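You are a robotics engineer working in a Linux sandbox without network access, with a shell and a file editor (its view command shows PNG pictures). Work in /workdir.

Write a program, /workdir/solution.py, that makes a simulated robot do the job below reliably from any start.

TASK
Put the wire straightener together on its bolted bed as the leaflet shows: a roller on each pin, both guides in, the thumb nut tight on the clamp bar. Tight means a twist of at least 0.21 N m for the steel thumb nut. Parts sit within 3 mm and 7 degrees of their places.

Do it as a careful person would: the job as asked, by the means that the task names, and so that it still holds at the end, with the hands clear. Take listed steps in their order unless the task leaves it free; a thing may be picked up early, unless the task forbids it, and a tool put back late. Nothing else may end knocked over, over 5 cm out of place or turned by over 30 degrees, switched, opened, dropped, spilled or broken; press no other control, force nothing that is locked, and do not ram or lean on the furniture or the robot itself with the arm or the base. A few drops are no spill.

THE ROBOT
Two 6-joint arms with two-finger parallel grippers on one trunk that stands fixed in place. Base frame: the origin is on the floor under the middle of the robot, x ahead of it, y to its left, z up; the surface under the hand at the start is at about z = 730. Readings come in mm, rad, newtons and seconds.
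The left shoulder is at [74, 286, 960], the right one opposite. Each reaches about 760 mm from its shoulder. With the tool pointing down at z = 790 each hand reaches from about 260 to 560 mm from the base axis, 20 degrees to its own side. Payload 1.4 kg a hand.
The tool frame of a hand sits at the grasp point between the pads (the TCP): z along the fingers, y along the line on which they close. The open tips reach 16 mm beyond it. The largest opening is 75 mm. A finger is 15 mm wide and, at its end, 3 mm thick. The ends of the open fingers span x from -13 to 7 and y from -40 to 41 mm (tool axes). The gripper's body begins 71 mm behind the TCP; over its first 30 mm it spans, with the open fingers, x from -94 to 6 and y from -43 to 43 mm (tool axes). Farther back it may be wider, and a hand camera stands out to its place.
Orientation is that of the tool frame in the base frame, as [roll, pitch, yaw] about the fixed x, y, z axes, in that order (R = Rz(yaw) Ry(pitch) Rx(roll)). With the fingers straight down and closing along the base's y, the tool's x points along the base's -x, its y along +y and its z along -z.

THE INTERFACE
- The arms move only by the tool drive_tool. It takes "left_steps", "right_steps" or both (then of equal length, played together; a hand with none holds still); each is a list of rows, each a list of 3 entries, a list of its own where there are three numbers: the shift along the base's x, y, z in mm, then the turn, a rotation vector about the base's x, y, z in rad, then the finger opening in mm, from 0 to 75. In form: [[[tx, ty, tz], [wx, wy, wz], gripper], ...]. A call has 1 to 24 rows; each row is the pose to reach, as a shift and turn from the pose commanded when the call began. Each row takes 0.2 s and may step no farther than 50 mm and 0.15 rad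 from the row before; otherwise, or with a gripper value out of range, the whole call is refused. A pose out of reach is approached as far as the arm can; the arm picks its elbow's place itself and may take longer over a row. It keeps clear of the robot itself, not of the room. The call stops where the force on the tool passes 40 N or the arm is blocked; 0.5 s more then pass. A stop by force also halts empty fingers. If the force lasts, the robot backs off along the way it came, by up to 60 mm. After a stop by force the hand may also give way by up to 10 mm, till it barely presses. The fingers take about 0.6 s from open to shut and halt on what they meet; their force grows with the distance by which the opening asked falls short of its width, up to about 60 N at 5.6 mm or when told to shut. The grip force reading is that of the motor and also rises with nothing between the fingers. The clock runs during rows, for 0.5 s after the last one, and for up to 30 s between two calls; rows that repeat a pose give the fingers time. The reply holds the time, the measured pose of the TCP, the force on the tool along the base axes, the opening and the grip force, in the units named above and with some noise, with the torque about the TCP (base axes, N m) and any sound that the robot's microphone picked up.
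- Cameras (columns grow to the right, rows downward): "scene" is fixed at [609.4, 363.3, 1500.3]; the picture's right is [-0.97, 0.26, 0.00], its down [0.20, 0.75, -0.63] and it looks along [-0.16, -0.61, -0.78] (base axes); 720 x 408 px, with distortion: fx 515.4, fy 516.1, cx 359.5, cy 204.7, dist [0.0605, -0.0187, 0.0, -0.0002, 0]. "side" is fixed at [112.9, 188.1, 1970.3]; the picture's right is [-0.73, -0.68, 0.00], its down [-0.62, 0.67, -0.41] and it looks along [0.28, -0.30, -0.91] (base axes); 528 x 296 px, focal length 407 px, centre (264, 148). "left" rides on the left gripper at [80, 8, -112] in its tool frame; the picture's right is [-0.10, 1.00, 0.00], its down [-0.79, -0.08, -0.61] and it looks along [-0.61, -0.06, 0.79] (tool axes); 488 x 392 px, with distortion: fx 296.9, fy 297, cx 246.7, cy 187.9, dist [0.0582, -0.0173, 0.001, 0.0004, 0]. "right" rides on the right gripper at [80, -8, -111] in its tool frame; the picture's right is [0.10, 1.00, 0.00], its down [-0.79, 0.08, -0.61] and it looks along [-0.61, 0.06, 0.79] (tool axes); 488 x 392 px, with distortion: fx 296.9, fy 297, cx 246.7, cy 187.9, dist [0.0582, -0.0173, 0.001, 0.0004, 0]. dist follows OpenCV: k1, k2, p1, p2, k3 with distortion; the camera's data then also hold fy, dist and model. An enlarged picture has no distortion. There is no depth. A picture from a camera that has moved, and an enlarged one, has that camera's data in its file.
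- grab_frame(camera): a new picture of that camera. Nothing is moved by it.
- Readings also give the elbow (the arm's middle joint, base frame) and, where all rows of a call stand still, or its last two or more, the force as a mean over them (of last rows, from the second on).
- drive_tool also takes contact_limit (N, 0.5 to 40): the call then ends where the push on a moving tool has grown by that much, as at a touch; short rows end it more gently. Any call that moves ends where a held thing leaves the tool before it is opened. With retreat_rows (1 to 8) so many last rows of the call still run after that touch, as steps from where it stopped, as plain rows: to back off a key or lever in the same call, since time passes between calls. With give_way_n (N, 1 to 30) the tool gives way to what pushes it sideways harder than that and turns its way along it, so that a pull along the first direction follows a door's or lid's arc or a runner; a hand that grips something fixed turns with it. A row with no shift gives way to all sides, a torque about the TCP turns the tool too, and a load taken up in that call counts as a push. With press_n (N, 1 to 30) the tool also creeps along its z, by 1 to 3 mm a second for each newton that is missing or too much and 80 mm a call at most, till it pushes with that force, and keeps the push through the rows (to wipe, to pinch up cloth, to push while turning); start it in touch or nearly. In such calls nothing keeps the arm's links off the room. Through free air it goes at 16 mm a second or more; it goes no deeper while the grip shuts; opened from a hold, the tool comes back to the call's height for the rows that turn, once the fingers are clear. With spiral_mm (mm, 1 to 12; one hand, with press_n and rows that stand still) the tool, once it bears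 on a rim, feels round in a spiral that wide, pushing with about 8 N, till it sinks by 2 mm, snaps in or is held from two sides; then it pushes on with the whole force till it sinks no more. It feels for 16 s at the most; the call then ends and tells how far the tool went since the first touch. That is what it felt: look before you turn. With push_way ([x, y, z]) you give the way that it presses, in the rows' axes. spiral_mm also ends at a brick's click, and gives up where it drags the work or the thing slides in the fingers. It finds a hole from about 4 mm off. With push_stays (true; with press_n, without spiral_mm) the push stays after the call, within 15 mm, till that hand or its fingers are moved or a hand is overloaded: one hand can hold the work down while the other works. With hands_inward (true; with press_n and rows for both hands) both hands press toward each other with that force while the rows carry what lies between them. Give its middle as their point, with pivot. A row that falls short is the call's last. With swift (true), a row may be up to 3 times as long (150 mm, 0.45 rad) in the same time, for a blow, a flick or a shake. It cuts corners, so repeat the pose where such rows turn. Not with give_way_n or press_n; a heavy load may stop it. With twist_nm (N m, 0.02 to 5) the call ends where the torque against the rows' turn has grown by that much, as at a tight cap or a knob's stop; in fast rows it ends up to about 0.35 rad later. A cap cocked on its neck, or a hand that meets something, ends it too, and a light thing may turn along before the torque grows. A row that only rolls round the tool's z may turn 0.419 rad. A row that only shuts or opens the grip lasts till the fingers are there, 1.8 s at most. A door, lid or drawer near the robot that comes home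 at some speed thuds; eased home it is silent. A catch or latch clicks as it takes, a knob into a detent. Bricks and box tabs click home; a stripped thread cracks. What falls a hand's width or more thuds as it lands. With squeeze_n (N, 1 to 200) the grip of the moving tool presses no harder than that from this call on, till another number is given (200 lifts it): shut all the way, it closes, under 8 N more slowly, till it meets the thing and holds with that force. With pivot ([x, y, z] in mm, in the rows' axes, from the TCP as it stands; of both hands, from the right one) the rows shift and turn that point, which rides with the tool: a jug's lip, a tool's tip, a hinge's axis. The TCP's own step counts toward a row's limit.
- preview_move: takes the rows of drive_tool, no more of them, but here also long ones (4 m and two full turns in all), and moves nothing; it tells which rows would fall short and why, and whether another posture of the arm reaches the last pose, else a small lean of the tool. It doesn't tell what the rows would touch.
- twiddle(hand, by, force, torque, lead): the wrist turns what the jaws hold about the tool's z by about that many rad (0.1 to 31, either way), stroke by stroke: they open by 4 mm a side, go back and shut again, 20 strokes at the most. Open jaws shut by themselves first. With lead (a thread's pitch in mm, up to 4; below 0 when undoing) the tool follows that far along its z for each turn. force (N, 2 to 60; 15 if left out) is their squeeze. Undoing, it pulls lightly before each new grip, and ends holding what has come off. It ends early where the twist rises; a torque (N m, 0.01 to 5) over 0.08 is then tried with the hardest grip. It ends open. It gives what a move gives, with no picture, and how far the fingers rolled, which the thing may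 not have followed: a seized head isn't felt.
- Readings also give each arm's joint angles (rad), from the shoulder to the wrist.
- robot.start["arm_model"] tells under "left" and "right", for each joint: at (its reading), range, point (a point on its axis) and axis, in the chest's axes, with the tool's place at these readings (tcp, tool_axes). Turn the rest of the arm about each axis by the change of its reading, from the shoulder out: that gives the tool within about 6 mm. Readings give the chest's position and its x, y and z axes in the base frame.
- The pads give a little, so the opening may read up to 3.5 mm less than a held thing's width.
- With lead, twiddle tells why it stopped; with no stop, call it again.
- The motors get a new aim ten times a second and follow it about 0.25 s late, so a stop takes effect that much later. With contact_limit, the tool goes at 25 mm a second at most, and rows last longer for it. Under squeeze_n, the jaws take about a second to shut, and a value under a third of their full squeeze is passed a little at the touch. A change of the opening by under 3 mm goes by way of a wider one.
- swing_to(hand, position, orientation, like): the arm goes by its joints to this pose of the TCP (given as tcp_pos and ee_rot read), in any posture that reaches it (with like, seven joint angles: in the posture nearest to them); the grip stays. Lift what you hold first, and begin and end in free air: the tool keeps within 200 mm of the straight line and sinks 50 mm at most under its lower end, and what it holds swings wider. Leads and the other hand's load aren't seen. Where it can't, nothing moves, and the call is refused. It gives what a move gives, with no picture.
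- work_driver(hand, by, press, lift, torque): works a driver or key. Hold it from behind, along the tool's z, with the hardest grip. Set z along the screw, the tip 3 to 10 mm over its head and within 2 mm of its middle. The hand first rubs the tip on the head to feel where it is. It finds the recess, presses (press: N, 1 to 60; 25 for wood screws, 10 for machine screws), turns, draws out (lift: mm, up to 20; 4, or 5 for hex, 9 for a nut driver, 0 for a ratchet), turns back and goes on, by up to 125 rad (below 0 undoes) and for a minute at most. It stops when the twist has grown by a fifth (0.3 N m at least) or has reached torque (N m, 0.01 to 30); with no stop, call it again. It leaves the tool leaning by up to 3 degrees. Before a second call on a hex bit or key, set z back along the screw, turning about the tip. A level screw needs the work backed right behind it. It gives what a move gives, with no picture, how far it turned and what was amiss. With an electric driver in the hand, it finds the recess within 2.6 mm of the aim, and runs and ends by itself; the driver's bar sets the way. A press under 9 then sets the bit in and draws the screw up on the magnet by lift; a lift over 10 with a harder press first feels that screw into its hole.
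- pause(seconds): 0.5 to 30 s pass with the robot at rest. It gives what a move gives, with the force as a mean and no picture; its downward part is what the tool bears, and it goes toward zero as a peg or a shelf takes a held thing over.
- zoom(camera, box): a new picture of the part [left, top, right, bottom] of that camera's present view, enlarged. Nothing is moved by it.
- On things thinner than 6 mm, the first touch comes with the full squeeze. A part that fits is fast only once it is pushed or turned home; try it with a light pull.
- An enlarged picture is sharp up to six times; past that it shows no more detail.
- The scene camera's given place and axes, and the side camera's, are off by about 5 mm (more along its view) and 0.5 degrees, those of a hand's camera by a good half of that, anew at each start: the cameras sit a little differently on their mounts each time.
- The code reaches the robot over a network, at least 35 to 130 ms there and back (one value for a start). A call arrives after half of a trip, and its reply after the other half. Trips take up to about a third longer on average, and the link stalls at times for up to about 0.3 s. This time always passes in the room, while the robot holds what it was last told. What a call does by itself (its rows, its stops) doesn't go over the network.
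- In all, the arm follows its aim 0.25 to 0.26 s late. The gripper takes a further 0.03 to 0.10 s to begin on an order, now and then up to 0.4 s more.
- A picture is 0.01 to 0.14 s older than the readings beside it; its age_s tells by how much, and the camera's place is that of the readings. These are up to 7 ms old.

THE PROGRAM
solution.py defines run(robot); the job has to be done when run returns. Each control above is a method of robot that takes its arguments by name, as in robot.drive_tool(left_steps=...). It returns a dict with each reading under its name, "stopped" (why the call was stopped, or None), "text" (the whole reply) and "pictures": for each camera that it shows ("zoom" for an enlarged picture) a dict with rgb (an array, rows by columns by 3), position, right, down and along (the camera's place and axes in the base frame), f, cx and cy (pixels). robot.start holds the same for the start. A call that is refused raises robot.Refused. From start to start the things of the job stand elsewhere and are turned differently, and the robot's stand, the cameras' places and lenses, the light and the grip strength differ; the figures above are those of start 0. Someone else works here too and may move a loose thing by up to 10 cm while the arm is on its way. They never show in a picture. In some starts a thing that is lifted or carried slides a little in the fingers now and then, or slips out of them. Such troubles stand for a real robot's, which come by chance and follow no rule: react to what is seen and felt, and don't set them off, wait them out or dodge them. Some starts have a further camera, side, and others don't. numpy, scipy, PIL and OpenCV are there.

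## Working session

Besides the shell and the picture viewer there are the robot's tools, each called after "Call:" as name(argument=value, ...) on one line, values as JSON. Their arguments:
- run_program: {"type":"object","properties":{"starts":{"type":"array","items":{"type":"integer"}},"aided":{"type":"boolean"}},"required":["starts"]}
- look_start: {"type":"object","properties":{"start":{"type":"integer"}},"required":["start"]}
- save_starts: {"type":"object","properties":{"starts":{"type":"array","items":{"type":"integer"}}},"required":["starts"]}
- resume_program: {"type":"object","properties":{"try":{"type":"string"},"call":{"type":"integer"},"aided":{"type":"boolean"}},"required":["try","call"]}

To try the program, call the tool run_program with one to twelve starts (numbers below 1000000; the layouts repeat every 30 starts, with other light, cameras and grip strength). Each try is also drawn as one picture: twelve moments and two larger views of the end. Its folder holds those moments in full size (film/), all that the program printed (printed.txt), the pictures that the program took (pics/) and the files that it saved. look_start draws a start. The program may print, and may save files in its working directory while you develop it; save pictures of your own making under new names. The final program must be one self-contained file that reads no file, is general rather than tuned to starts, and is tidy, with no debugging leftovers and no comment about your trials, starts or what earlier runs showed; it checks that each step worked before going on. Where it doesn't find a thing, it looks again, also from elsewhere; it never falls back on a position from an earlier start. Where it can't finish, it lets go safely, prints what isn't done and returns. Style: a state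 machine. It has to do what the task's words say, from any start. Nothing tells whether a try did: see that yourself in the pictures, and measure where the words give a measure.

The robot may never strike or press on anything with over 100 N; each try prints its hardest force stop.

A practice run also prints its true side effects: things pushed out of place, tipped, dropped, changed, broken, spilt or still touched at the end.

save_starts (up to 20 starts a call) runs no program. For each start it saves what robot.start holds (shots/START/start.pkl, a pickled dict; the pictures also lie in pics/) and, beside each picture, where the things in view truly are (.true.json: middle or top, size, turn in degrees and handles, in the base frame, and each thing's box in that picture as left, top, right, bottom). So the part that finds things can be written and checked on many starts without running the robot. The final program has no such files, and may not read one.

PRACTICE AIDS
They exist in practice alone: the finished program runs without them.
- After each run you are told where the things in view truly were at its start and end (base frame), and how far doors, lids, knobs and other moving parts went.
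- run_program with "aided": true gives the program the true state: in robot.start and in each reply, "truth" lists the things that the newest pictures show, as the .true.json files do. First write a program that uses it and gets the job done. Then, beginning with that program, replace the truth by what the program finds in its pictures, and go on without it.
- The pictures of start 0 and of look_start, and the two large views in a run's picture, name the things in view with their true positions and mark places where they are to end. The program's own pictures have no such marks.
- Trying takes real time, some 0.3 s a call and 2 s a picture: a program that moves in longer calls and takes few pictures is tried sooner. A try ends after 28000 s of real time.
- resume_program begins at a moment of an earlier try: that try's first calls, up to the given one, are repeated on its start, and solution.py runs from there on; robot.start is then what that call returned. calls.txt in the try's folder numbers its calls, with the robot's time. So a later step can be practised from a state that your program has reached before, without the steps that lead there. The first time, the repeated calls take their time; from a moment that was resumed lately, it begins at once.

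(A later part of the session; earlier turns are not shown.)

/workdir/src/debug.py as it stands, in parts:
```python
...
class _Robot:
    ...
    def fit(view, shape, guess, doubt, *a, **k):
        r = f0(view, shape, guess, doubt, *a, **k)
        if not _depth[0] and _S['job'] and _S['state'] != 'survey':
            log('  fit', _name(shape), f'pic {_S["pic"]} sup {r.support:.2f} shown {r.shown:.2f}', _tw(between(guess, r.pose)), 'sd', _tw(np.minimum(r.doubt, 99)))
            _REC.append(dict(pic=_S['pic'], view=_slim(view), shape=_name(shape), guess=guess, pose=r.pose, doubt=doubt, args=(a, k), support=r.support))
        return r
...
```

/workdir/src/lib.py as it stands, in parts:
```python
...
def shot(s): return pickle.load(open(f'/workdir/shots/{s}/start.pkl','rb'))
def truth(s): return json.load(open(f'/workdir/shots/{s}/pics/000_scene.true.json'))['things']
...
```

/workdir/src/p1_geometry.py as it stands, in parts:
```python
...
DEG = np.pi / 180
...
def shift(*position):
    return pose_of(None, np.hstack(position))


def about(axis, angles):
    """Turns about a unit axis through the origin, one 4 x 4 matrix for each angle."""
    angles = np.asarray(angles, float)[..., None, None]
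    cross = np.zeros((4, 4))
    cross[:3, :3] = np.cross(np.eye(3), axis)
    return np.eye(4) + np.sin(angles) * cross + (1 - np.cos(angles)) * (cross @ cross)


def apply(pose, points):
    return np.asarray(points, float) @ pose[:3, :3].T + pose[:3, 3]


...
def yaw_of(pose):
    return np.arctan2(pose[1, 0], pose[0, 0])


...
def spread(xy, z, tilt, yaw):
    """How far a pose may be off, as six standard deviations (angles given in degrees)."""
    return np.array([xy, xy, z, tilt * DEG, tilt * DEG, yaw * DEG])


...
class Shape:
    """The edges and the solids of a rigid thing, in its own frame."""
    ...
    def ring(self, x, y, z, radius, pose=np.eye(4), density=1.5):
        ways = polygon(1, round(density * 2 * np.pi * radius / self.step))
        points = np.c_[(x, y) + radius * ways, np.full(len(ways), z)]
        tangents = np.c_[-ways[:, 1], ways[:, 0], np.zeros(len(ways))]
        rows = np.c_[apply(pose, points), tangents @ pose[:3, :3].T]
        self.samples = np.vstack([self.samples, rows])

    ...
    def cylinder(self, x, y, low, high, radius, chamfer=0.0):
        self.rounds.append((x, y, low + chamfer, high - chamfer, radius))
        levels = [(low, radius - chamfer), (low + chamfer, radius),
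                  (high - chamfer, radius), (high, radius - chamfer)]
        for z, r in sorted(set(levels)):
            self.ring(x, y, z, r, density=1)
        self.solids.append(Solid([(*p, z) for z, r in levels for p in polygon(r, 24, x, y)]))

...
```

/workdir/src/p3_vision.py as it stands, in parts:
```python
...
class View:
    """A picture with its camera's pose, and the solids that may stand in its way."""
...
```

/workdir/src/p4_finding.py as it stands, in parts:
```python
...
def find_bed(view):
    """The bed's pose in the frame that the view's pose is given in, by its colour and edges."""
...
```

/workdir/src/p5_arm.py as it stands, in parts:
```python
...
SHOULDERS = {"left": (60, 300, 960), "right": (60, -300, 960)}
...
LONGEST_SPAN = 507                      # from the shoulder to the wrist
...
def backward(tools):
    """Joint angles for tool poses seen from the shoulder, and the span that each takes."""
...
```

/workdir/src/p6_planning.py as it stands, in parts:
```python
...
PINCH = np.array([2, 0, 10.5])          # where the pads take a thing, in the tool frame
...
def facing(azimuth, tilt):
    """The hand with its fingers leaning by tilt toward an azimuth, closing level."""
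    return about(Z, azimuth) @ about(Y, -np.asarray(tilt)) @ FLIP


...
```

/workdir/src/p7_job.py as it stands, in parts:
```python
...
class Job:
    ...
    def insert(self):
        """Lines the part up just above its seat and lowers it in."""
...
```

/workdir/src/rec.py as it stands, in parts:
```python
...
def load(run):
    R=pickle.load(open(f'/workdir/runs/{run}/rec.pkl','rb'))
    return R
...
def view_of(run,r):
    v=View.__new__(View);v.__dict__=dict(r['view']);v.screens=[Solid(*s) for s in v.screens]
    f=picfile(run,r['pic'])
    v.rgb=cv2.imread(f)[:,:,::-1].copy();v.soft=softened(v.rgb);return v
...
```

```bash
cd /workdir; for s in 4 17; do echo "== $s"; cut -c1-200 runs/015_start$s/log.txt | awk '/CARRY/{p=1} /CHOOSE/{p=0} p' | grep -v "fingers" | cut -c6-; done | head -150
```

```text
== 4
  48.1 CARRY cpu 7
  54.6   travel l (2.8 13.2 97.5 yaw 90 lean 40.2) miss [1.7 6.2 -2.3 | 2.2 -0.4 1.0] F [-1.4  0.2 -3.1] gap 44.0
  54.6   camera pic 33 wide False sup 0.67 shown 0.36 [-0.3 0.6 -1.4 | 0.6 -0.2 0.1] sd [0.5 0.4 0.6 | 0.2 0.1 0.1]
  54.6   fit BLOCK pic 34 sup 0.67 shown 1.00 [0.2 0.1 0.5 | -0.2 0.1 0.3] sd [0.1 0.0 0.1 | 0.1 0.0 0.1]
  54.6 INSERT cpu 7
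  57.0   glide l (2.9 13.4 61.0 yaw 90 lean 40.3) miss [1.7 3.7 -1.0 | 1.1 -0.2 0.5] F [ 0.4  0.5 -3.7] gap 44.0
  57.0   camera pic 36 wide False sup 0.68 shown 0.41 [0.5 0.6 -0.3 | -0.2 0.5 0.1] sd [0.4 0.2 0.3 | 0.1 0.1 0.1]
  58.6   glide l (3.1 13.7 58.3 yaw 91 lean 40.9) miss [-1.7 2.0 -3.5 | 0.5 0.2 0.1] F [ 6.9 -4.  -3.6] gap 44.0
  60.0   glide l (3.1 13.7 58.3 yaw 91 lean 40.9) miss [-2.0 1.7 -3.9 | 0.3 0.3 0.1] F [-3.7  1.2 -4.7] gap 44.0
  61.4   glide l (3.1 13.7 55.8 yaw 91 lean 41.0) miss [0.9 -0.1 2.2 | -0.0 -0.3 0.0] F [-5.7  3.6 -3.9] gap 44.0
  62.6   glide l (3.1 13.7 55.8 yaw 91 lean 41.0) miss [-0.0 0.4 -1.2 | 0.1 -0.0 0.1] F [ 3.  -1.3 -4.5] gap 44.0
  63.9   glide l (3.1 13.7 55.8 yaw 91 lean 41.0) miss [-0.4 0.4 -1.0 | 0.1 -0.0 0.0] F [ 5.3 -3.3 -4.5] gap 44.0
  65.7   glide l (3.0 13.6 47.8 yaw 91 lean 40.9) miss [0.7 -0.5 -0.1 | 0.1 -0.0 0.0] F [-6.7  3.1 -4.5] gap 44.0
  65.7   DEPTH slide block 6.1 off [ 0.6 -0.6] truth [-4.1 -6.1 29. ] yaw -90 tilt 1
  67.1   glide l (3.0 13.5 43.9 yaw 91 lean 40.9) miss [1.4 -0.8 3.1 | -0.1 -0.2 0.0] F [-1.7  1.9 -2.4] gap 44.0
  67.1    truth [-3.1 -7.1 28. ] yaw -90 tilt 1
  67.1 RELEASE cpu 7
  69.5   glide l (5.3 8.1 58.5 yaw 90 lean 42.5) miss [4.9 -7.4 10.0 | -1.9 -1.5 -0.4] F [-1.9  1.5 -0.5] gap 49.8
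  70.9   glide l (5.3 8.1 86.6 yaw 90 lean 42.5) miss [0.4 -4.5 3.0 | -1.4 -0.4 -0.4] F [-0.6 -0.1 -1.7] gap 49.8
  70.9   camera pic 47 wide False sup 0.69 shown 0.43 [-0.5 -1.0 0.0 | 0.2 -0.1 -0.3] sd [0.4 0.3 0.4 | 0.1 0.1 0.1]
  70.9   fit BLOCK pic 47 sup 0.79 shown 0.71 [0.5 1.3 0.4 | 0.5 1.1 -0.4] sd [0.1 0.4 0.2 | 0.2 0.6 0.1]
  70.9    truth [-3.1 -6.1 18. ] yaw -90 tilt 0
 110.3 CARRY cpu 10
 113.3   travel r (35.0 -0.0 90.0 yaw -180 lean 25.4) miss [-1.0 -1.1 1.9 | 0.0 0.1 -0.2] F [ 1.3  0.5 -0.5] gap 21.0
 113.3   camera pic 69 wide False sup 0.61 shown 0.28 [0.1 0.6 -0.4 | -0.3 0.1 -0.3] sd [0.7 0.6 0.6 | 0.1 0.2 0.1]
 113.3   fit BAR pic 70 sup 0.73 shown 0.87 [1.3 0.3 0.2 | -0.6 0.1 -0.6] sd [0.1 0.0 0.2 | 0.2 0.1 0.1]
 113.3 INSERT cpu 10
 115.1   glide r (36.1 -0.2 79.8 yaw 179 lean 25.5) miss [-0.9 -0.7 -1.4 | -0.0 0.1 0.2] F [-0.3 -0.1 -0.3] gap 21.0
 115.1   camera pic 72 wide False sup 0.64 shown 0.26 [-0.4 0.4 0.0 | 0.1 -0.2 0.2] sd [0.3 0.5 0.4 | 0.1 0.1 0.1]
 116.5   glide r (36.1 -0.2 77.3 yaw 179 lean 25.5) miss [1.1 -0.2 0.1 | -0.2 -0.2 0.0] F [-1.4 -1.8  0.3] gap 21.0
 117.9   glide r (36.1 -0.2 74.8 yaw 179 lean 25.5) miss [-0.6 0.5 -1.4 | -0.2 0.2 0.2] F [ 0.  -0.1  0.2] gap 21.0
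 119.2   glide r (36.0 -0.1 74.8 yaw 180 lean 25.7) miss [-0.8 -0.3 -1.2 | -0.1 0.2 0.1] F [ 4.9  3.  -0.7] gap 21.0
 120.4   glide r (36.0 -0.1 74.8 yaw 180 lean 25.7) miss [2.5 1.7 2.1 | 0.3 -0.4 0.1] F [-2.7 -1.9 -2.3] gap 21.0
 122.6   glide r (36.0 -0.1 66.8 yaw 180 lean 25.7) miss [0.3 0.2 -1.5 | 0.1 -0.3 0.1] F [ 1.5 -0.1  0.7] gap 21.0
 122.6   DEPTH clamp bar 7.5 off [0.4 0.2] truth [30.9 -7.2 51. ] yaw -90 tilt 1
 124.8   glide r (36.1 -0.2 46.8 yaw 180 lean 25.7) miss [1.4 -0.5 4.3 | -0.2 -0.3 -0.1] F [-6.5 -3.4  7. ] gap 21.0
 124.8    truth [32.9 -7.2 39. ] yaw -90 tilt 1
 124.8 RELEASE cpu 10
 127.3   glide r (36.8 -0.6 60.2 yaw 180 lean 25.9) miss [0.4 0.4 -0.9 | -0.1 0.0 0.0] F [ 0.6 -0.3 -1.3] gap 28.1
 128.9   glide r (36.8 -0.6 87.6 yaw 180 lean 25.9) miss [-0.8 -0.2 -0.5 | -0.1 0.1 -0.0] F [ 1.2 -0.1 -1.7] gap 28.1
 128.9   camera pic 82 wide False sup 0.62 shown 0.26 [0.0 0.0 -1.3 | -0.1 0.5 -0.1] sd [0.7 0.5 0.7 | 0.1 0.3 0.1]
 128.9   fit BAR pic 82 sup 0.68 shown 0.92 [1.3 0.4 2.6 | -6.6 -5.6 -0.5] sd [0.5 0.1 0.5 | 0.6 0.5 0.2]
 128.9    truth [31.9 -6.2 36. ] yaw -91 tilt 9
 143.4 CARRY cpu 10
 148.4   travel r (38.0 -3.1 91.9 yaw -89 lean 25.2) miss [-0.0 1.1 1.5 | -0.2 0.0 0.2] F [ 0.9  0.1 -0.4] gap 28.4
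 148.4   camera pic 94 wide False sup 0.68 shown 0.42 [-0.4 -1.8 -0.3 | -0.1 -0.0 0.0] sd [0.6 0.4 0.5 | 0.1 0.2 0.1]
 148.4   fit NUT pic 95 sup 0.43 shown 0.81 [-0.8 0.3 1.2 | 0.0 -0.2 -0.2] sd [0.3 0.1 0.4 | 0.8 0.2 1.8]
 148.4 INSERT cpu 11
 150.2   glide r (38.0 -3.1 80.9 yaw -89 lean 25.2) miss [-0.3 -1.6 -2.2 | -0.1 0.2 -0.1] F [-0.2 -0.4 -1.1] gap 28.4
 150.2   camera pic 97 wide False sup 0.70 shown 0.41 [-0.4 1.2 -1.3 | 0.1 0.3 0.1] sd [0.6 0.3 0.4 | 0.1 0.2 0.1]
 151.6   glide r (38.0 -3.2 78.4 yaw -89 lean 25.4) miss [-0.9 -0.8 -1.7 | -0.2 0.0 -0.1] F [-0.4  1.  -1.5] gap 28.4
 152.8   glide r (38.0 -3.2 78.4 yaw -89 lean 25.4) miss [1.5 0.7 2.8 | 0.1 -0.4 0.0] F [-1.5  0.5  0.4] gap 28.4
 154.4   glide r (38.0 -3.1 75.9 yaw -89 lean 25.3) miss [-1.1 0.3 -3.6 | -0.1 0.2 0.1] F [ 4.2  0.9 -0.8] gap 28.4
 155.9   glide r (37.9 -3.1 75.9 yaw -89 lean 25.1) miss [1.2 1.2 4.3 | 0.3 -0.2 0.1] F [ 0.3  1.  -1.3] gap 28.4
 157.3   glide r (37.9 -3.1 75.9 yaw -89 lean 25.1) miss [-0.7 0.2 -2.8 | 0.1 0.1 0.0] F [-0.2 -0.4 -1.5] gap 28.4
 158.7   glide r (37.9 -3.1 69.9 yaw -89 lean 25.1) miss [1.1 0.2 1.1 | 0.0 -0.2 0.0] F [-0.2  0.2  0.2] gap 28.4
 158.7    truth [33.9 -8.2 61. ] yaw -99 tilt 1
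 158.7 TIGHTEN cpu 11
 158.7   DEPTH thumb nut 2.9 off [1.2 0.2] truth [33.9 -8.2 61. ] yaw -99 tilt 1
 158.7   sweep -135.0 5.0
 166.1   NUT first [2.3 0.9 2.0 | 0.2 -0.0 0.2] F [-5.2 -3.9 -1.1] M [0.08, -0.02, 0.05] gap 28.4 truth [30.9 -4.2 61. ] yaw 126 tilt 0
 166.1   DEPTH thumb nut 2.0 off [2.3 0.9] truth [30.9 -4.2 61. ] yaw 126 tilt 0
 167.3   sweep -75.0 75.0 (-4.0 -1.8 13.6 yaw -155 lean 35.0)
 169.0   glide r (34.4 0.8 85.0 yaw 137 lean 25.1) miss [-2.1 -0.9 2.3 | 0.0 0.2 0.0] F [ 4.7  2.6 -0.8] gap 42.5
 176.9   glide r (38.8 -4.3 87.0 yaw -80 lean 35.0) miss [-0.9 -1.3 1.6 | -0.0 -0.1 -0.1] F [-6.  -1.7  0.9] gap 42.5
 178.5   glide r (38.8 -4.3 71.0 yaw -80 lean 35.0) miss [-2.4 0.2 -3.0 | 0.0 0.2 -0.1] F [-4.  -1.2  0.3] gap 42.5
 178.5   camera pic 111 wide False sup 0.66 shown 0.51 [0.8 -1.3 1.0 | -0.0 -0.2 -0.2] sd [0.4 0.3 0.4 | 0.1 0.2 0.1]
 178.5   fit NUT pic 112 sup 0.19 shown 1.00 [1.0 -0.2 0.6 | 0.3 0.3 0.0] sd [0.1 0.4 0.1 | 0.3 0.3 1.0]
 178.5   nut at (39.0 -0.2 58.1 yaw 0 lean 0.4)
 180.0   glide r (38.8 -4.3 71.0 yaw -80 lean 35.0) miss [-0.4 -0.1 0.8 | -0.1 0.1 -0.2] F [-6.8 -1.2  0.2] gap 42.5
 189.5   NUT stroke 0 [-0.8 1.0 -1.0 | 0.0 0.6 0.5] F [-4.1 -4.2 -0.7] M [0.0, 0.02, 0.01] gap 0.3 truth [83.1 56.6  7. ] yaw 141 tilt 0
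 189.5 RELEASE cpu 11
 191.9   glide r (32.8 3.6 83.2 yaw 131 lean 34.6) miss [-1.0 -0.5 -2.0 | -0.1 0.3 0.1] F [ 2.7  2.  -0.9] gap 42.1
 193.1   glide r (31.1 2.8 87.4 yaw 131 lean 34.6) miss [-5.2 -3.4 -2.2 | -0.6 1.1 0.1] F [ 4.5  4.2 -0.7] gap 42.1
 193.1   camera pic 120 wide False sup 0.67 shown 0.38 [-1.8 1.0 -1.2 | 0.1 -0.1 0.4] sd [0.4 0.3 0.4 | 0.1 0.1 0.1]
 193.1   fit NUT pic 120 sup 0.20 shown 0.80 [-0.5 1.3 -2.3 | 2.7 -0.7 -0.0] sd [0.9 0.7 0.7 | 1.1 0.9 2.0]
 193.1    truth [83.1 56.6  7. ] yaw 141 tilt 0
== 17
  45.0 CARRY cpu 9
  48.1   travel r (2.7 -8.4 98.2 yaw -90 lean 14.5) miss [-3.3 -2.2 0.6 | -0.5 0.8 -0.0] F [-5.5 -2.3 -3.9] gap 44.3
  48.1   camera pic 33 wide False sup 0.62 shown 0.35 [-0.7 -2.1 -2.9 | 0.0 -0.4 -0.1] sd [0.7 0.8 0.7 | 0.3 0.2 0.1]
  48.1   fit BLOCK pic 34 sup 0.69 shown 1.00 [0.1 0.0 0.7 | 0.2 -0.1 -0.0] sd [0.1 0.0 0.2 | 0.2 0.1 0.1]
  48.1 INSERT cpu 9
  50.4   glide r (2.8 -8.5 61.9 yaw -90 lean 14.4) miss [0.7 1.3 0.5 | 0.2 -0.4 0.1] F [-1.8 -0.6 -2.6] gap 44.3
  50.4   camera pic 36 wide False sup 0.65 shown 0.39 [-0.3 -0.1 0.6 | 0.4 0.2 -0.2] sd [0.6 0.3 0.3 | 0.1 0.2 0.1]
  51.9   glide r (2.8 -8.4 59.4 yaw -90 lean 14.2) miss [0.1 1.5 0.9 | 0.5 -0.1 0.2] F [-1.6 -0.3 -2.4] gap 44.3
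  53.0   glide r (2.8 -8.4 59.4 yaw -90 lean 14.2) miss [-0.2 0.3 -0.1 | 0.2 -0.1 0.1] F [-0.3  0.3 -3.5] gap 44.3
  54.2   glide r (2.8 -8.4 56.9 yaw -90 lean 14.2) miss [2.4 0.5 0.2 | 0.3 -0.3 -0.1] F [-6.4 -2.6 -4.2] gap 44.3
  55.4   glide r (2.9 -8.5 56.8 yaw -90 lean 14.5) miss [1.2 0.3 -0.7 | 0.2 -0.5 -0.0] F [ 6.4  2.6 -2. ] gap 44.3
  56.6   glide r (2.9 -8.5 56.8 yaw -90 lean 14.5) miss [-0.1 -0.1 0.6 | -0.1 0.1 0.0] F [-3.  -0.9 -4.6] gap 44.3
  58.5   glide r (2.9 -8.5 48.8 yaw -90 lean 14.5) miss [-1.0 -0.6 4.8 | -0.2 0.3 0.0] F [4.3 1.5 8. ] gap 44.3
  58.5   DEPTH slide block 1.2 off [-1.1 -0.7] truth [-2.5 17.2 34. ] yaw -90 tilt 0
  63.9   DEPTH slide block 0.6 off [-1.1  0. ] truth [-2.5 17.2 34. ] yaw -90 tilt 0
  65.3   glide r (2.8 -8.5 61.9 yaw -90 lean 14.4) miss [0.2 0.3 2.6 | 0.1 0.1 -0.1] F [-4.7 -3.3 -5.2] gap 44.3
  65.3   camera pic 45 wide False sup 0.66 shown 0.39 [-0.1 0.5 -0.5 | 0.2 0.1 0.0] sd [0.6 0.3 0.4 | 0.1 0.2 0.1]
  66.8   glide r (2.8 -8.4 59.4 yaw -90 lean 14.2) miss [-0.4 -0.1 -1.9 | -0.0 0.1 0.2] F [ 5.4  1.5 -4.4] gap 44.3
  67.9   glide r (2.8 -8.4 59.4 yaw -90 lean 14.2) miss [0.0 -0.2 -0.0 | -0.1 0.1 -0.0] F [-3.8 -1.4 -5.8] gap 44.3
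  69.1   glide r (2.8 -8.4 56.9 yaw -90 lean 14.2) miss [-0.3 0.4 -0.2 | 0.1 0.2 0.1] F [-5.2 -3.1 -3.8] gap 44.3
  71.1   glide r (2.8 -8.4 48.9 yaw -90 lean 14.2) miss [-1.4 -0.5 3.9 | -0.1 0.4 -0.1] F [-1.9 -1.1  6.7] gap 44.3
  71.1   DEPTH slide block 2.1 off [-1.5 -0.5] truth [-2.5 16.2 34. ] yaw -90 tilt 0
  76.4   DEPTH slide block 1.1 off [-1.  -0.5] truth [-2.5 16.2 34. ] yaw -90 tilt 1
  77.8   glide r (2.8 -8.5 61.9 yaw -90 lean 14.4) miss [-0.1 0.1 0.6 | -0.1 0.1 -0.3] F [-4.8 -0.6 -5.3] gap 44.3
  77.8   camera pic 52 wide False sup 0.68 shown 0.39 [0.0 0.3 -0.5 | -0.9 0.0 0.2] sd [0.6 0.3 0.3 | 0.1 0.2 0.1]
  79.3   glide r (2.8 -8.5 59.4 yaw -90 lean 14.4) miss [-1.7 -1.6 -3.6 | -0.4 0.1 -0.2] F [ 6.1  2.7 -5.4] gap 44.3
  80.7   glide r (2.8 -8.4 59.4 yaw -90 lean 14.3) miss [-0.6 -0.9 0.0 | -0.1 0.3 0.0] F [ 2.2  1.3 -3.7] gap 44.3
  82.1   glide r (2.8 -8.5 56.9 yaw -90 lean 14.4) miss [-0.1 -0.6 -0.9 | -0.2 0.0 0.0] F [-4.1 -2.3 -4.9] gap 44.3
  83.2   glide r (2.8 -8.5 56.9 yaw -90 lean 14.4) miss [0.2 -0.3 0.4 | -0.1 -0.1 0.1] F [-1.3 -1.2 -4.7] gap 44.3
  85.2   glide r (2.8 -8.5 48.9 yaw -90 lean 14.4) miss [-1.2 -0.8 4.2 | -0.1 -0.0 -0.1] F [3.3 2.  5.3] gap 44.3
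  85.2   DEPTH slide block 1.8 off [-1.2 -0.8] truth [-3.5 16.2 34. ] yaw -90 tilt 0
  90.6   DEPTH slide block 3.5 off [1.  1.2] truth [-1.5 18.2 31. ] yaw -90 tilt 1
  92.1   glide r (2.8 -8.5 44.9 yaw -90 lean 14.4) miss [-0.1 0.5 -0.3 | 0.2 -0.1 -0.0] F [3.3 1.4 0.2] gap 44.3
  92.1    truth [-1.5 17.2 25. ] yaw -90 tilt 2
  92.1 RELEASE cpu 10
  94.7   glide r (0.7 -8.6 53.9 yaw -90 lean 14.5) miss [3.2 1.9 3.2 | 0.5 -0.8 0.1] F [ 5.2  1.5 -1.5] gap 50.1
  96.2   glide r (0.7 -8.6 87.4 yaw -90 lean 14.5) miss [1.5 0.9 2.7 | 0.3 -0.5 0.0] F [-1.5 -1.2 -1.1] gap 50.1
  96.2   camera pic 63 wide False sup 0.64 shown 0.49 [0.2 1.3 -0.4 | 0.0 0.3 0.3] sd [0.7 0.4 0.5 | 0.2 0.2 0.1]
  96.2   fit BLOCK pic 63 sup 0.77 shown 0.91 [-0.3 0.4 4.7 | 4.3 1.2 0.2] sd [0.1 0.3 0.4 | 0.3 0.8 0.2]
  96.2    truth [-2.5 17.2 22. ] yaw -90 tilt 5
 109.0 CARRY cpu 10
 113.5   travel r (35.6 0.0 91.2 yaw 180 lean 25.0) miss [-2.0 0.1 -0.4 | -0.0 0.5 0.2] F [-4.8 -4.3 -0.3] gap 20.9
 113.5   camera pic 73 wide False sup 0.60 shown 0.26 [-0.7 2.1 0.2 | 0.1 -0.2 -0.0] sd [0.7 0.5 0.6 | 0.1 0.2 0.1]
 113.5   fit BAR pic 74 sup 0.75 shown 0.84 [-0.3 0.2 0.5 | 0.1 -0.2 0.0] sd [0.1 0.0 0.2 | 0.2 0.1 0.1]
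 113.5 INSERT cpu 10
 115.1   glide r (35.1 -0.2 80.5 yaw 180 lean 24.7) miss [-0.5 -0.7 0.1 | -0.1 0.3 -0.1] F [-0.7 -0.7 -0.1] gap 20.9
 115.1   camera pic 76 wide False sup 0.59 shown 0.23 [-0.0 0.5 0.1 | 0.1 0.1 0.1] sd [0.6 0.5 0.6 | 0.1 0.2 0.1]
 116.6   glide r (35.2 -0.3 78.0 yaw 180 lean 24.7) miss [-0.8 -0.3 -2.0 | -0.0 0.1 -0.0] F [ 4.6  2.5 -1.4] gap 20.9
 117.8   glide r (35.2 -0.3 78.0 yaw 180 lean 24.7) miss [0.3 0.1 -1.1 | 0.0 -0.1 -0.1] F [ 5.   3.3 -0.7] gap 20.9
 119.0   glide r (35.2 -0.3 75.5 yaw 180 lean 24.7) miss [0.7 0.7 0.8 | 0.1 -0.1 0.0] F [-0.5 -0.6  0. ] gap 20.9
 120.2   glide r (35.2 -0.3 75.5 yaw 180 lean 24.7) miss [2.2 1.1 2.4 | 0.2 -0.4 -0.0] F [0.4 0.9 0.1] gap 20.9
 121.5   glide r (35.2 -0.3 75.5 yaw 180 lean 24.7) miss [-0.5 0.0 -0.3 | -0.0 0.2 -0.0] F [-3.5 -2.2 -1. ] gap 20.9
 123.5   glide r (35.2 -0.3 67.5 yaw 180 lean 24.7) miss [-1.4 -0.8 3.8 | -0.2 0.3 -0.0] F [-4.  -1.1  7.7] gap 20.9
 123.5   DEPTH clamp bar 2.2 off [-1.4 -0.9] truth [30.5 14.9 58. ] yaw 90 tilt 0
 128.9   DEPTH clamp bar 8.6 off [0.9 0.5] truth [32.5 14.9 49. ] yaw 90 tilt 1
 131.1   glide r (35.1 -0.2 47.5 yaw 180 lean 24.7) miss [0.9 0.1 3.2 | 0.0 -0.3 0.1] F [-0.5  0.   5.6] gap 20.9
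 131.1    truth [33.5 14.9 37. ] yaw 90 tilt 1
 131.1 RELEASE cpu 10
 134.2   glide r (36.5 0.1 64.9 yaw 180 lean 25.1) miss [0.6 0.7 -0.9 | 0.1 -0.0 0.2] F [-0.9 -0.1 -1.1] gap 28.0
 135.6   glide r (36.5 0.1 87.4 yaw 180 lean 25.1) miss [-0.5 -0.4 -1.2 | -0.1 -0.0 0.0] F [ 0.   0.6 -1.8] gap 28.0
 135.6   camera pic 88 wide False sup 0.59 shown 0.26 [0.3 -0.6 -1.5 | -0.0 0.3 -0.0] sd [0.8 0.5 0.7 | 0.1 0.3 0.1]
 135.6   fit BAR pic 88 sup 0.72 shown 0.89 [-0.0 -0.4 2.9 | 3.0 6.0 -0.2] sd [0.5 0.1 0.5 | 0.8 0.4 0.2]
 135.6    truth [33.5 15.9 35. ] yaw 90 tilt 7
 149.5 CARRY cpu 12
 152.7   travel r (35.2 -3.1 96.2 yaw -97 lean 23.9) miss [-2.6 -2.9 -2.3 | -0.5 0.7 -0.4] F [ 1.5  1.7 -0.7] gap 28.0
 152.7   camera pic 100 wide False sup 0.60 shown 0.36 [0.9 -0.1 -0.0 | -0.2 0.4 0.1] sd [0.8 0.5 0.5 | 0.2 0.2 0.1]
 152.7   fit NUT pic 101 sup 0.48 shown 0.84 [-1.4 0.5 2.1 | 0.0 -0.3 0.1] sd [0.2 0.0 0.3 | 0.8 0.2 1.9]
 152.7 INSERT cpu 12
 154.3   glide r (37.6 -2.1 85.2 yaw -97 lean 23.9) miss [1.5 1.1 1.6 | 0.1 -0.5 0.2] F [ 2.8  0.7 -0.4] gap 28.0
 154.3   camera pic 103 wide False sup 0.60 shown 0.35 [-0.2 -0.3 -0.3 | -0.1 0.1 0.1] sd [0.7 0.5 0.5 | 0.1 0.2 0.1]
 155.8   glide r (37.5 -2.0 82.7 yaw -97 lean 23.7) miss [1.0 0.7 0.4 | 0.2 -0.3 0.2] F [-3.2 -1.8 -0.8] gap 28.0
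```

```bash
cd /workdir; python3 src/rec.py 015_start0 97,99,108,121,148,95 1.0 3
```

```text
(no output)
```

View /tmp/a.png

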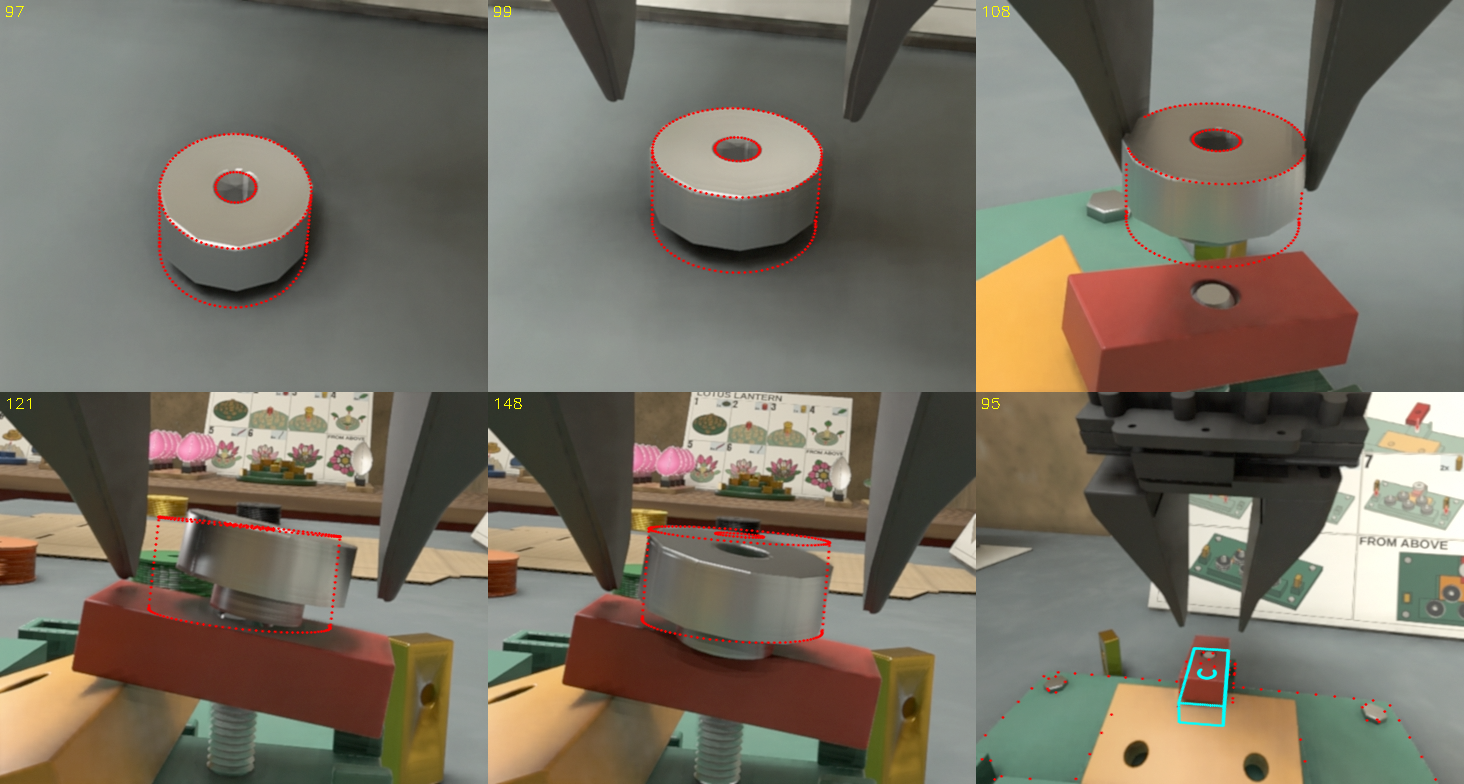

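```bash
cd /workdir; python3 - <<'E'
import sys;sys.path.insert(0,'src')
from rec import *
print(json.dumps([t for t in truth(0) if 'nut' in t['name'] or 'bed' in t['name']]))
import itertools
def mk(r,low,br,hole,ch):
    n=Shape(1);n.cylinder(0,0,low,7.5-ch,r);n.cylinder(0,0,-7.5,low,br);n.ring(0,0,7.5,hole);n.ring(0,0,-7.5,hole);return n
items=[]
for run in ('015_start0','015_start4','015_start17'):
    for r in load(run):
        if r['shape']=='NUT' and r['pic']<112: items.append((view_of(run,r),r))
print(len(items))
def score(p):
    s=mk(*p);out=[]
    for v,r in items:
        f=fit(v,s,r['pose'],spread(4,4,.3,.3),(6,4,3,2,1.4,1,.7));out.append(f.support)
    return np.mean(out),out
p=[14.75,-3.5,8,4,0]
for it in range(2):
  for i,steps in enumerate([(-.4,-.2,0,.2),(-1,-.5,0,.5,1),(-.5,0,.5),(-.4,-.2,0,.2,.4),(-.6,-.3,0,.3,.6)]):
    c=[(score(p[:i]+[p[i]+d]+p[i+1:])[0],p[i]+d) for d in steps];print(i,[(round(a,3),round(b,2)) for a,b in c]);p[i]=max(c)[1]
print(p,np.round(score(p)[1],2))
E
```

```text
[{"name": "steel thumb nut", "centre": [603.0, -267.0, 737.0], "size": [30.0, 30.0, 15.0], "yaw": 159.0, "tilt": 0, "foot_top_z": [730.0, 745.0], "box": [271, 201, 287, 216]}]
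10
0 [(np.float64(0.592), 14.35), (np.float64(0.587), 14.55), (np.float64(0.585), 14.75), (np.float64(0.578), 14.95)]
1 [(np.float64(0.581), -4.5), (np.float64(0.578), -4.0), (np.float64(0.592), -3.5), (np.float64(0.613), -3.0), (np.float64(0.65), -2.5)]
2 [(np.float64(0.651), 7.5), (np.float64(0.65), 8), (np.float64(0.643), 8.5)]
3 [(np.float64(0.573), 3.6), (np.float64(0.591), 3.8), (np.float64(0.651), 4), (np.float64(0.687), 4.2), (np.float64(0.668), 4.4)]
4 [(np.float64(0.619), -0.6), (np.float64(0.644), -0.3), (np.float64(0.687), 0), (np.float64(0.654), 0.3), (np.float64(0.572), 0.6)]
0 [(np.float64(0.661), 13.95), (np.float64(0.677), 14.15), (np.float64(0.687), 14.35), (np.float64(0.687), 14.55)]
1 [(np.float64(0.624), -3.5), (np.float64(0.656), -3.0), (np.float64(0.687), -2.5), (np.float64(0.644), -2.0), (np.float64(0.587), -1.5)]
2 [(np.float64(0.689), 7.0), (np.float64(0.687), 7.5), (np.float64(0.688), 8.0)]
3 [(np.float64(0.588), 3.8), (np.float64(0.638), 4.0), (np.float64(0.689), 4.2), (np.float64(0.685), 4.4), (np.float64(0.625), 4.6)]
4 [(np.float64(0.637), -0.6), (np.float64(0.661), -0.3), (np.float64(0.689), 0), (np.float64(0.651), 0.3), (np.float64(0.576), 0.6)]
[14.549999999999999, -2.5, 7.0, 4.2, 0] [0.73 0.75 0.65 0.73 0.77 0.7  0.61 0.57 0.69 0.68]
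```

```bash
cd /workdir; python3 - <<'E'
import sys;sys.path.insert(0,'src')
from lib import *
for s in range(20):
    T=truth(s);b=[t for t in T if 'bed' in t['name']][0];st=shot(s)
    bed=shift(b['centre'][:2],730)@about(Z,b['yaw']*DEG)
    out=[]
    for side in SHOULDERS:
        best=[]
        for flip in (0,np.pi):
            p=apply(bed@about(Z,flip),(38,0,50))-SHOULDERS[side]
            az=np.arctan2(p[1],p[0]);ok=[]
            for tilt in range(0,50,2):
                tool=facing(az,tilt*DEG);tool[:3,3]=p-tool[:3,:3]@PINCH
                if backward(tool)[1]<LONGEST_SPAN: ok.append(tilt)
            best.append(ok[0] if ok else None)
        out.append(best)
    print(s,b['centre'],b['yaw'],out)
E
```

```text
Traceback (most recent call last):
  File "<stdin>", line 4, in <module>
IndexError: list index out of range
```

```bash
cd /workdir; python3 - <<'E'
import sys;sys.path.insert(0,'src')
from lib import *
print(sorted(set(t['name'] for t in truth(0))))
print([k for k in json.load(open('/workdir/shots/0/pics/000_scene.true.json'))])
for s in range(20):
    st=shot(s);bed=find_bed(View(st['pictures']['scene'])).pose
    out=[]
    for side in SHOULDERS:
        p=apply(bed,(38,0,50))-SHOULDERS[side]
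        az=np.arctan2(p[1],p[0]);ok=[]
        for tilt in range(0,50,2):
            tool=facing(az,tilt*DEG);tool[:3,3]=p-tool[:3,:3]@PINCH
            if backward(tool)[1]<LONGEST_SPAN: ok.append(tilt)
        out.append(ok[0] if ok else None)
    print(s,bed[:3,3].round(),round(yaw_of(bed)/DEG),out)
E
```

```text
['axle pin', 'clamp bar', 'grooved roller', 'pin rack', 'slide block', 'steel thumb nut', 'wire guide']
['time_s', 'things']
0 [519. -17. 729.] 0 [26, 22]
1 [474. -21. 732.] 1 [18, 14]
2 [521. -25. 729.] 0 [28, 22]
3 [521. -14. 733.] 0 [26, 24]
4 [526. -63. 724.] 0 [34, 20]
5 [562. -19. 733.] 0 [36, 32]
6 [583. -21. 733.] 0 [40, 36]
7 [573. -29. 737.] 0 [38, 32]
8 [519. -64. 727.] 0 [32, 18]
9 [422. 252. 725.] 45 [0, None]
10 [462. -16. 735.] 0 [16, 12]
11 [480. -29. 737.] 0 [22, 14]
12 [532. -16. 730.] 0 [28, 26]
13 [564. -19. 730.] 0 [36, 32]
14 [578. -18. 729.] 0 [38, 34]
15 [557. -17. 729.] -1 [34, 30]
16 [565. -79. 725.] -1 [44, 26]
17 [526. -86. 731.] 0 [36, 18]
18 [570. -32. 726.] 0 [38, 32]
19 [482. -30. 738.] 0 [22, 14]
```

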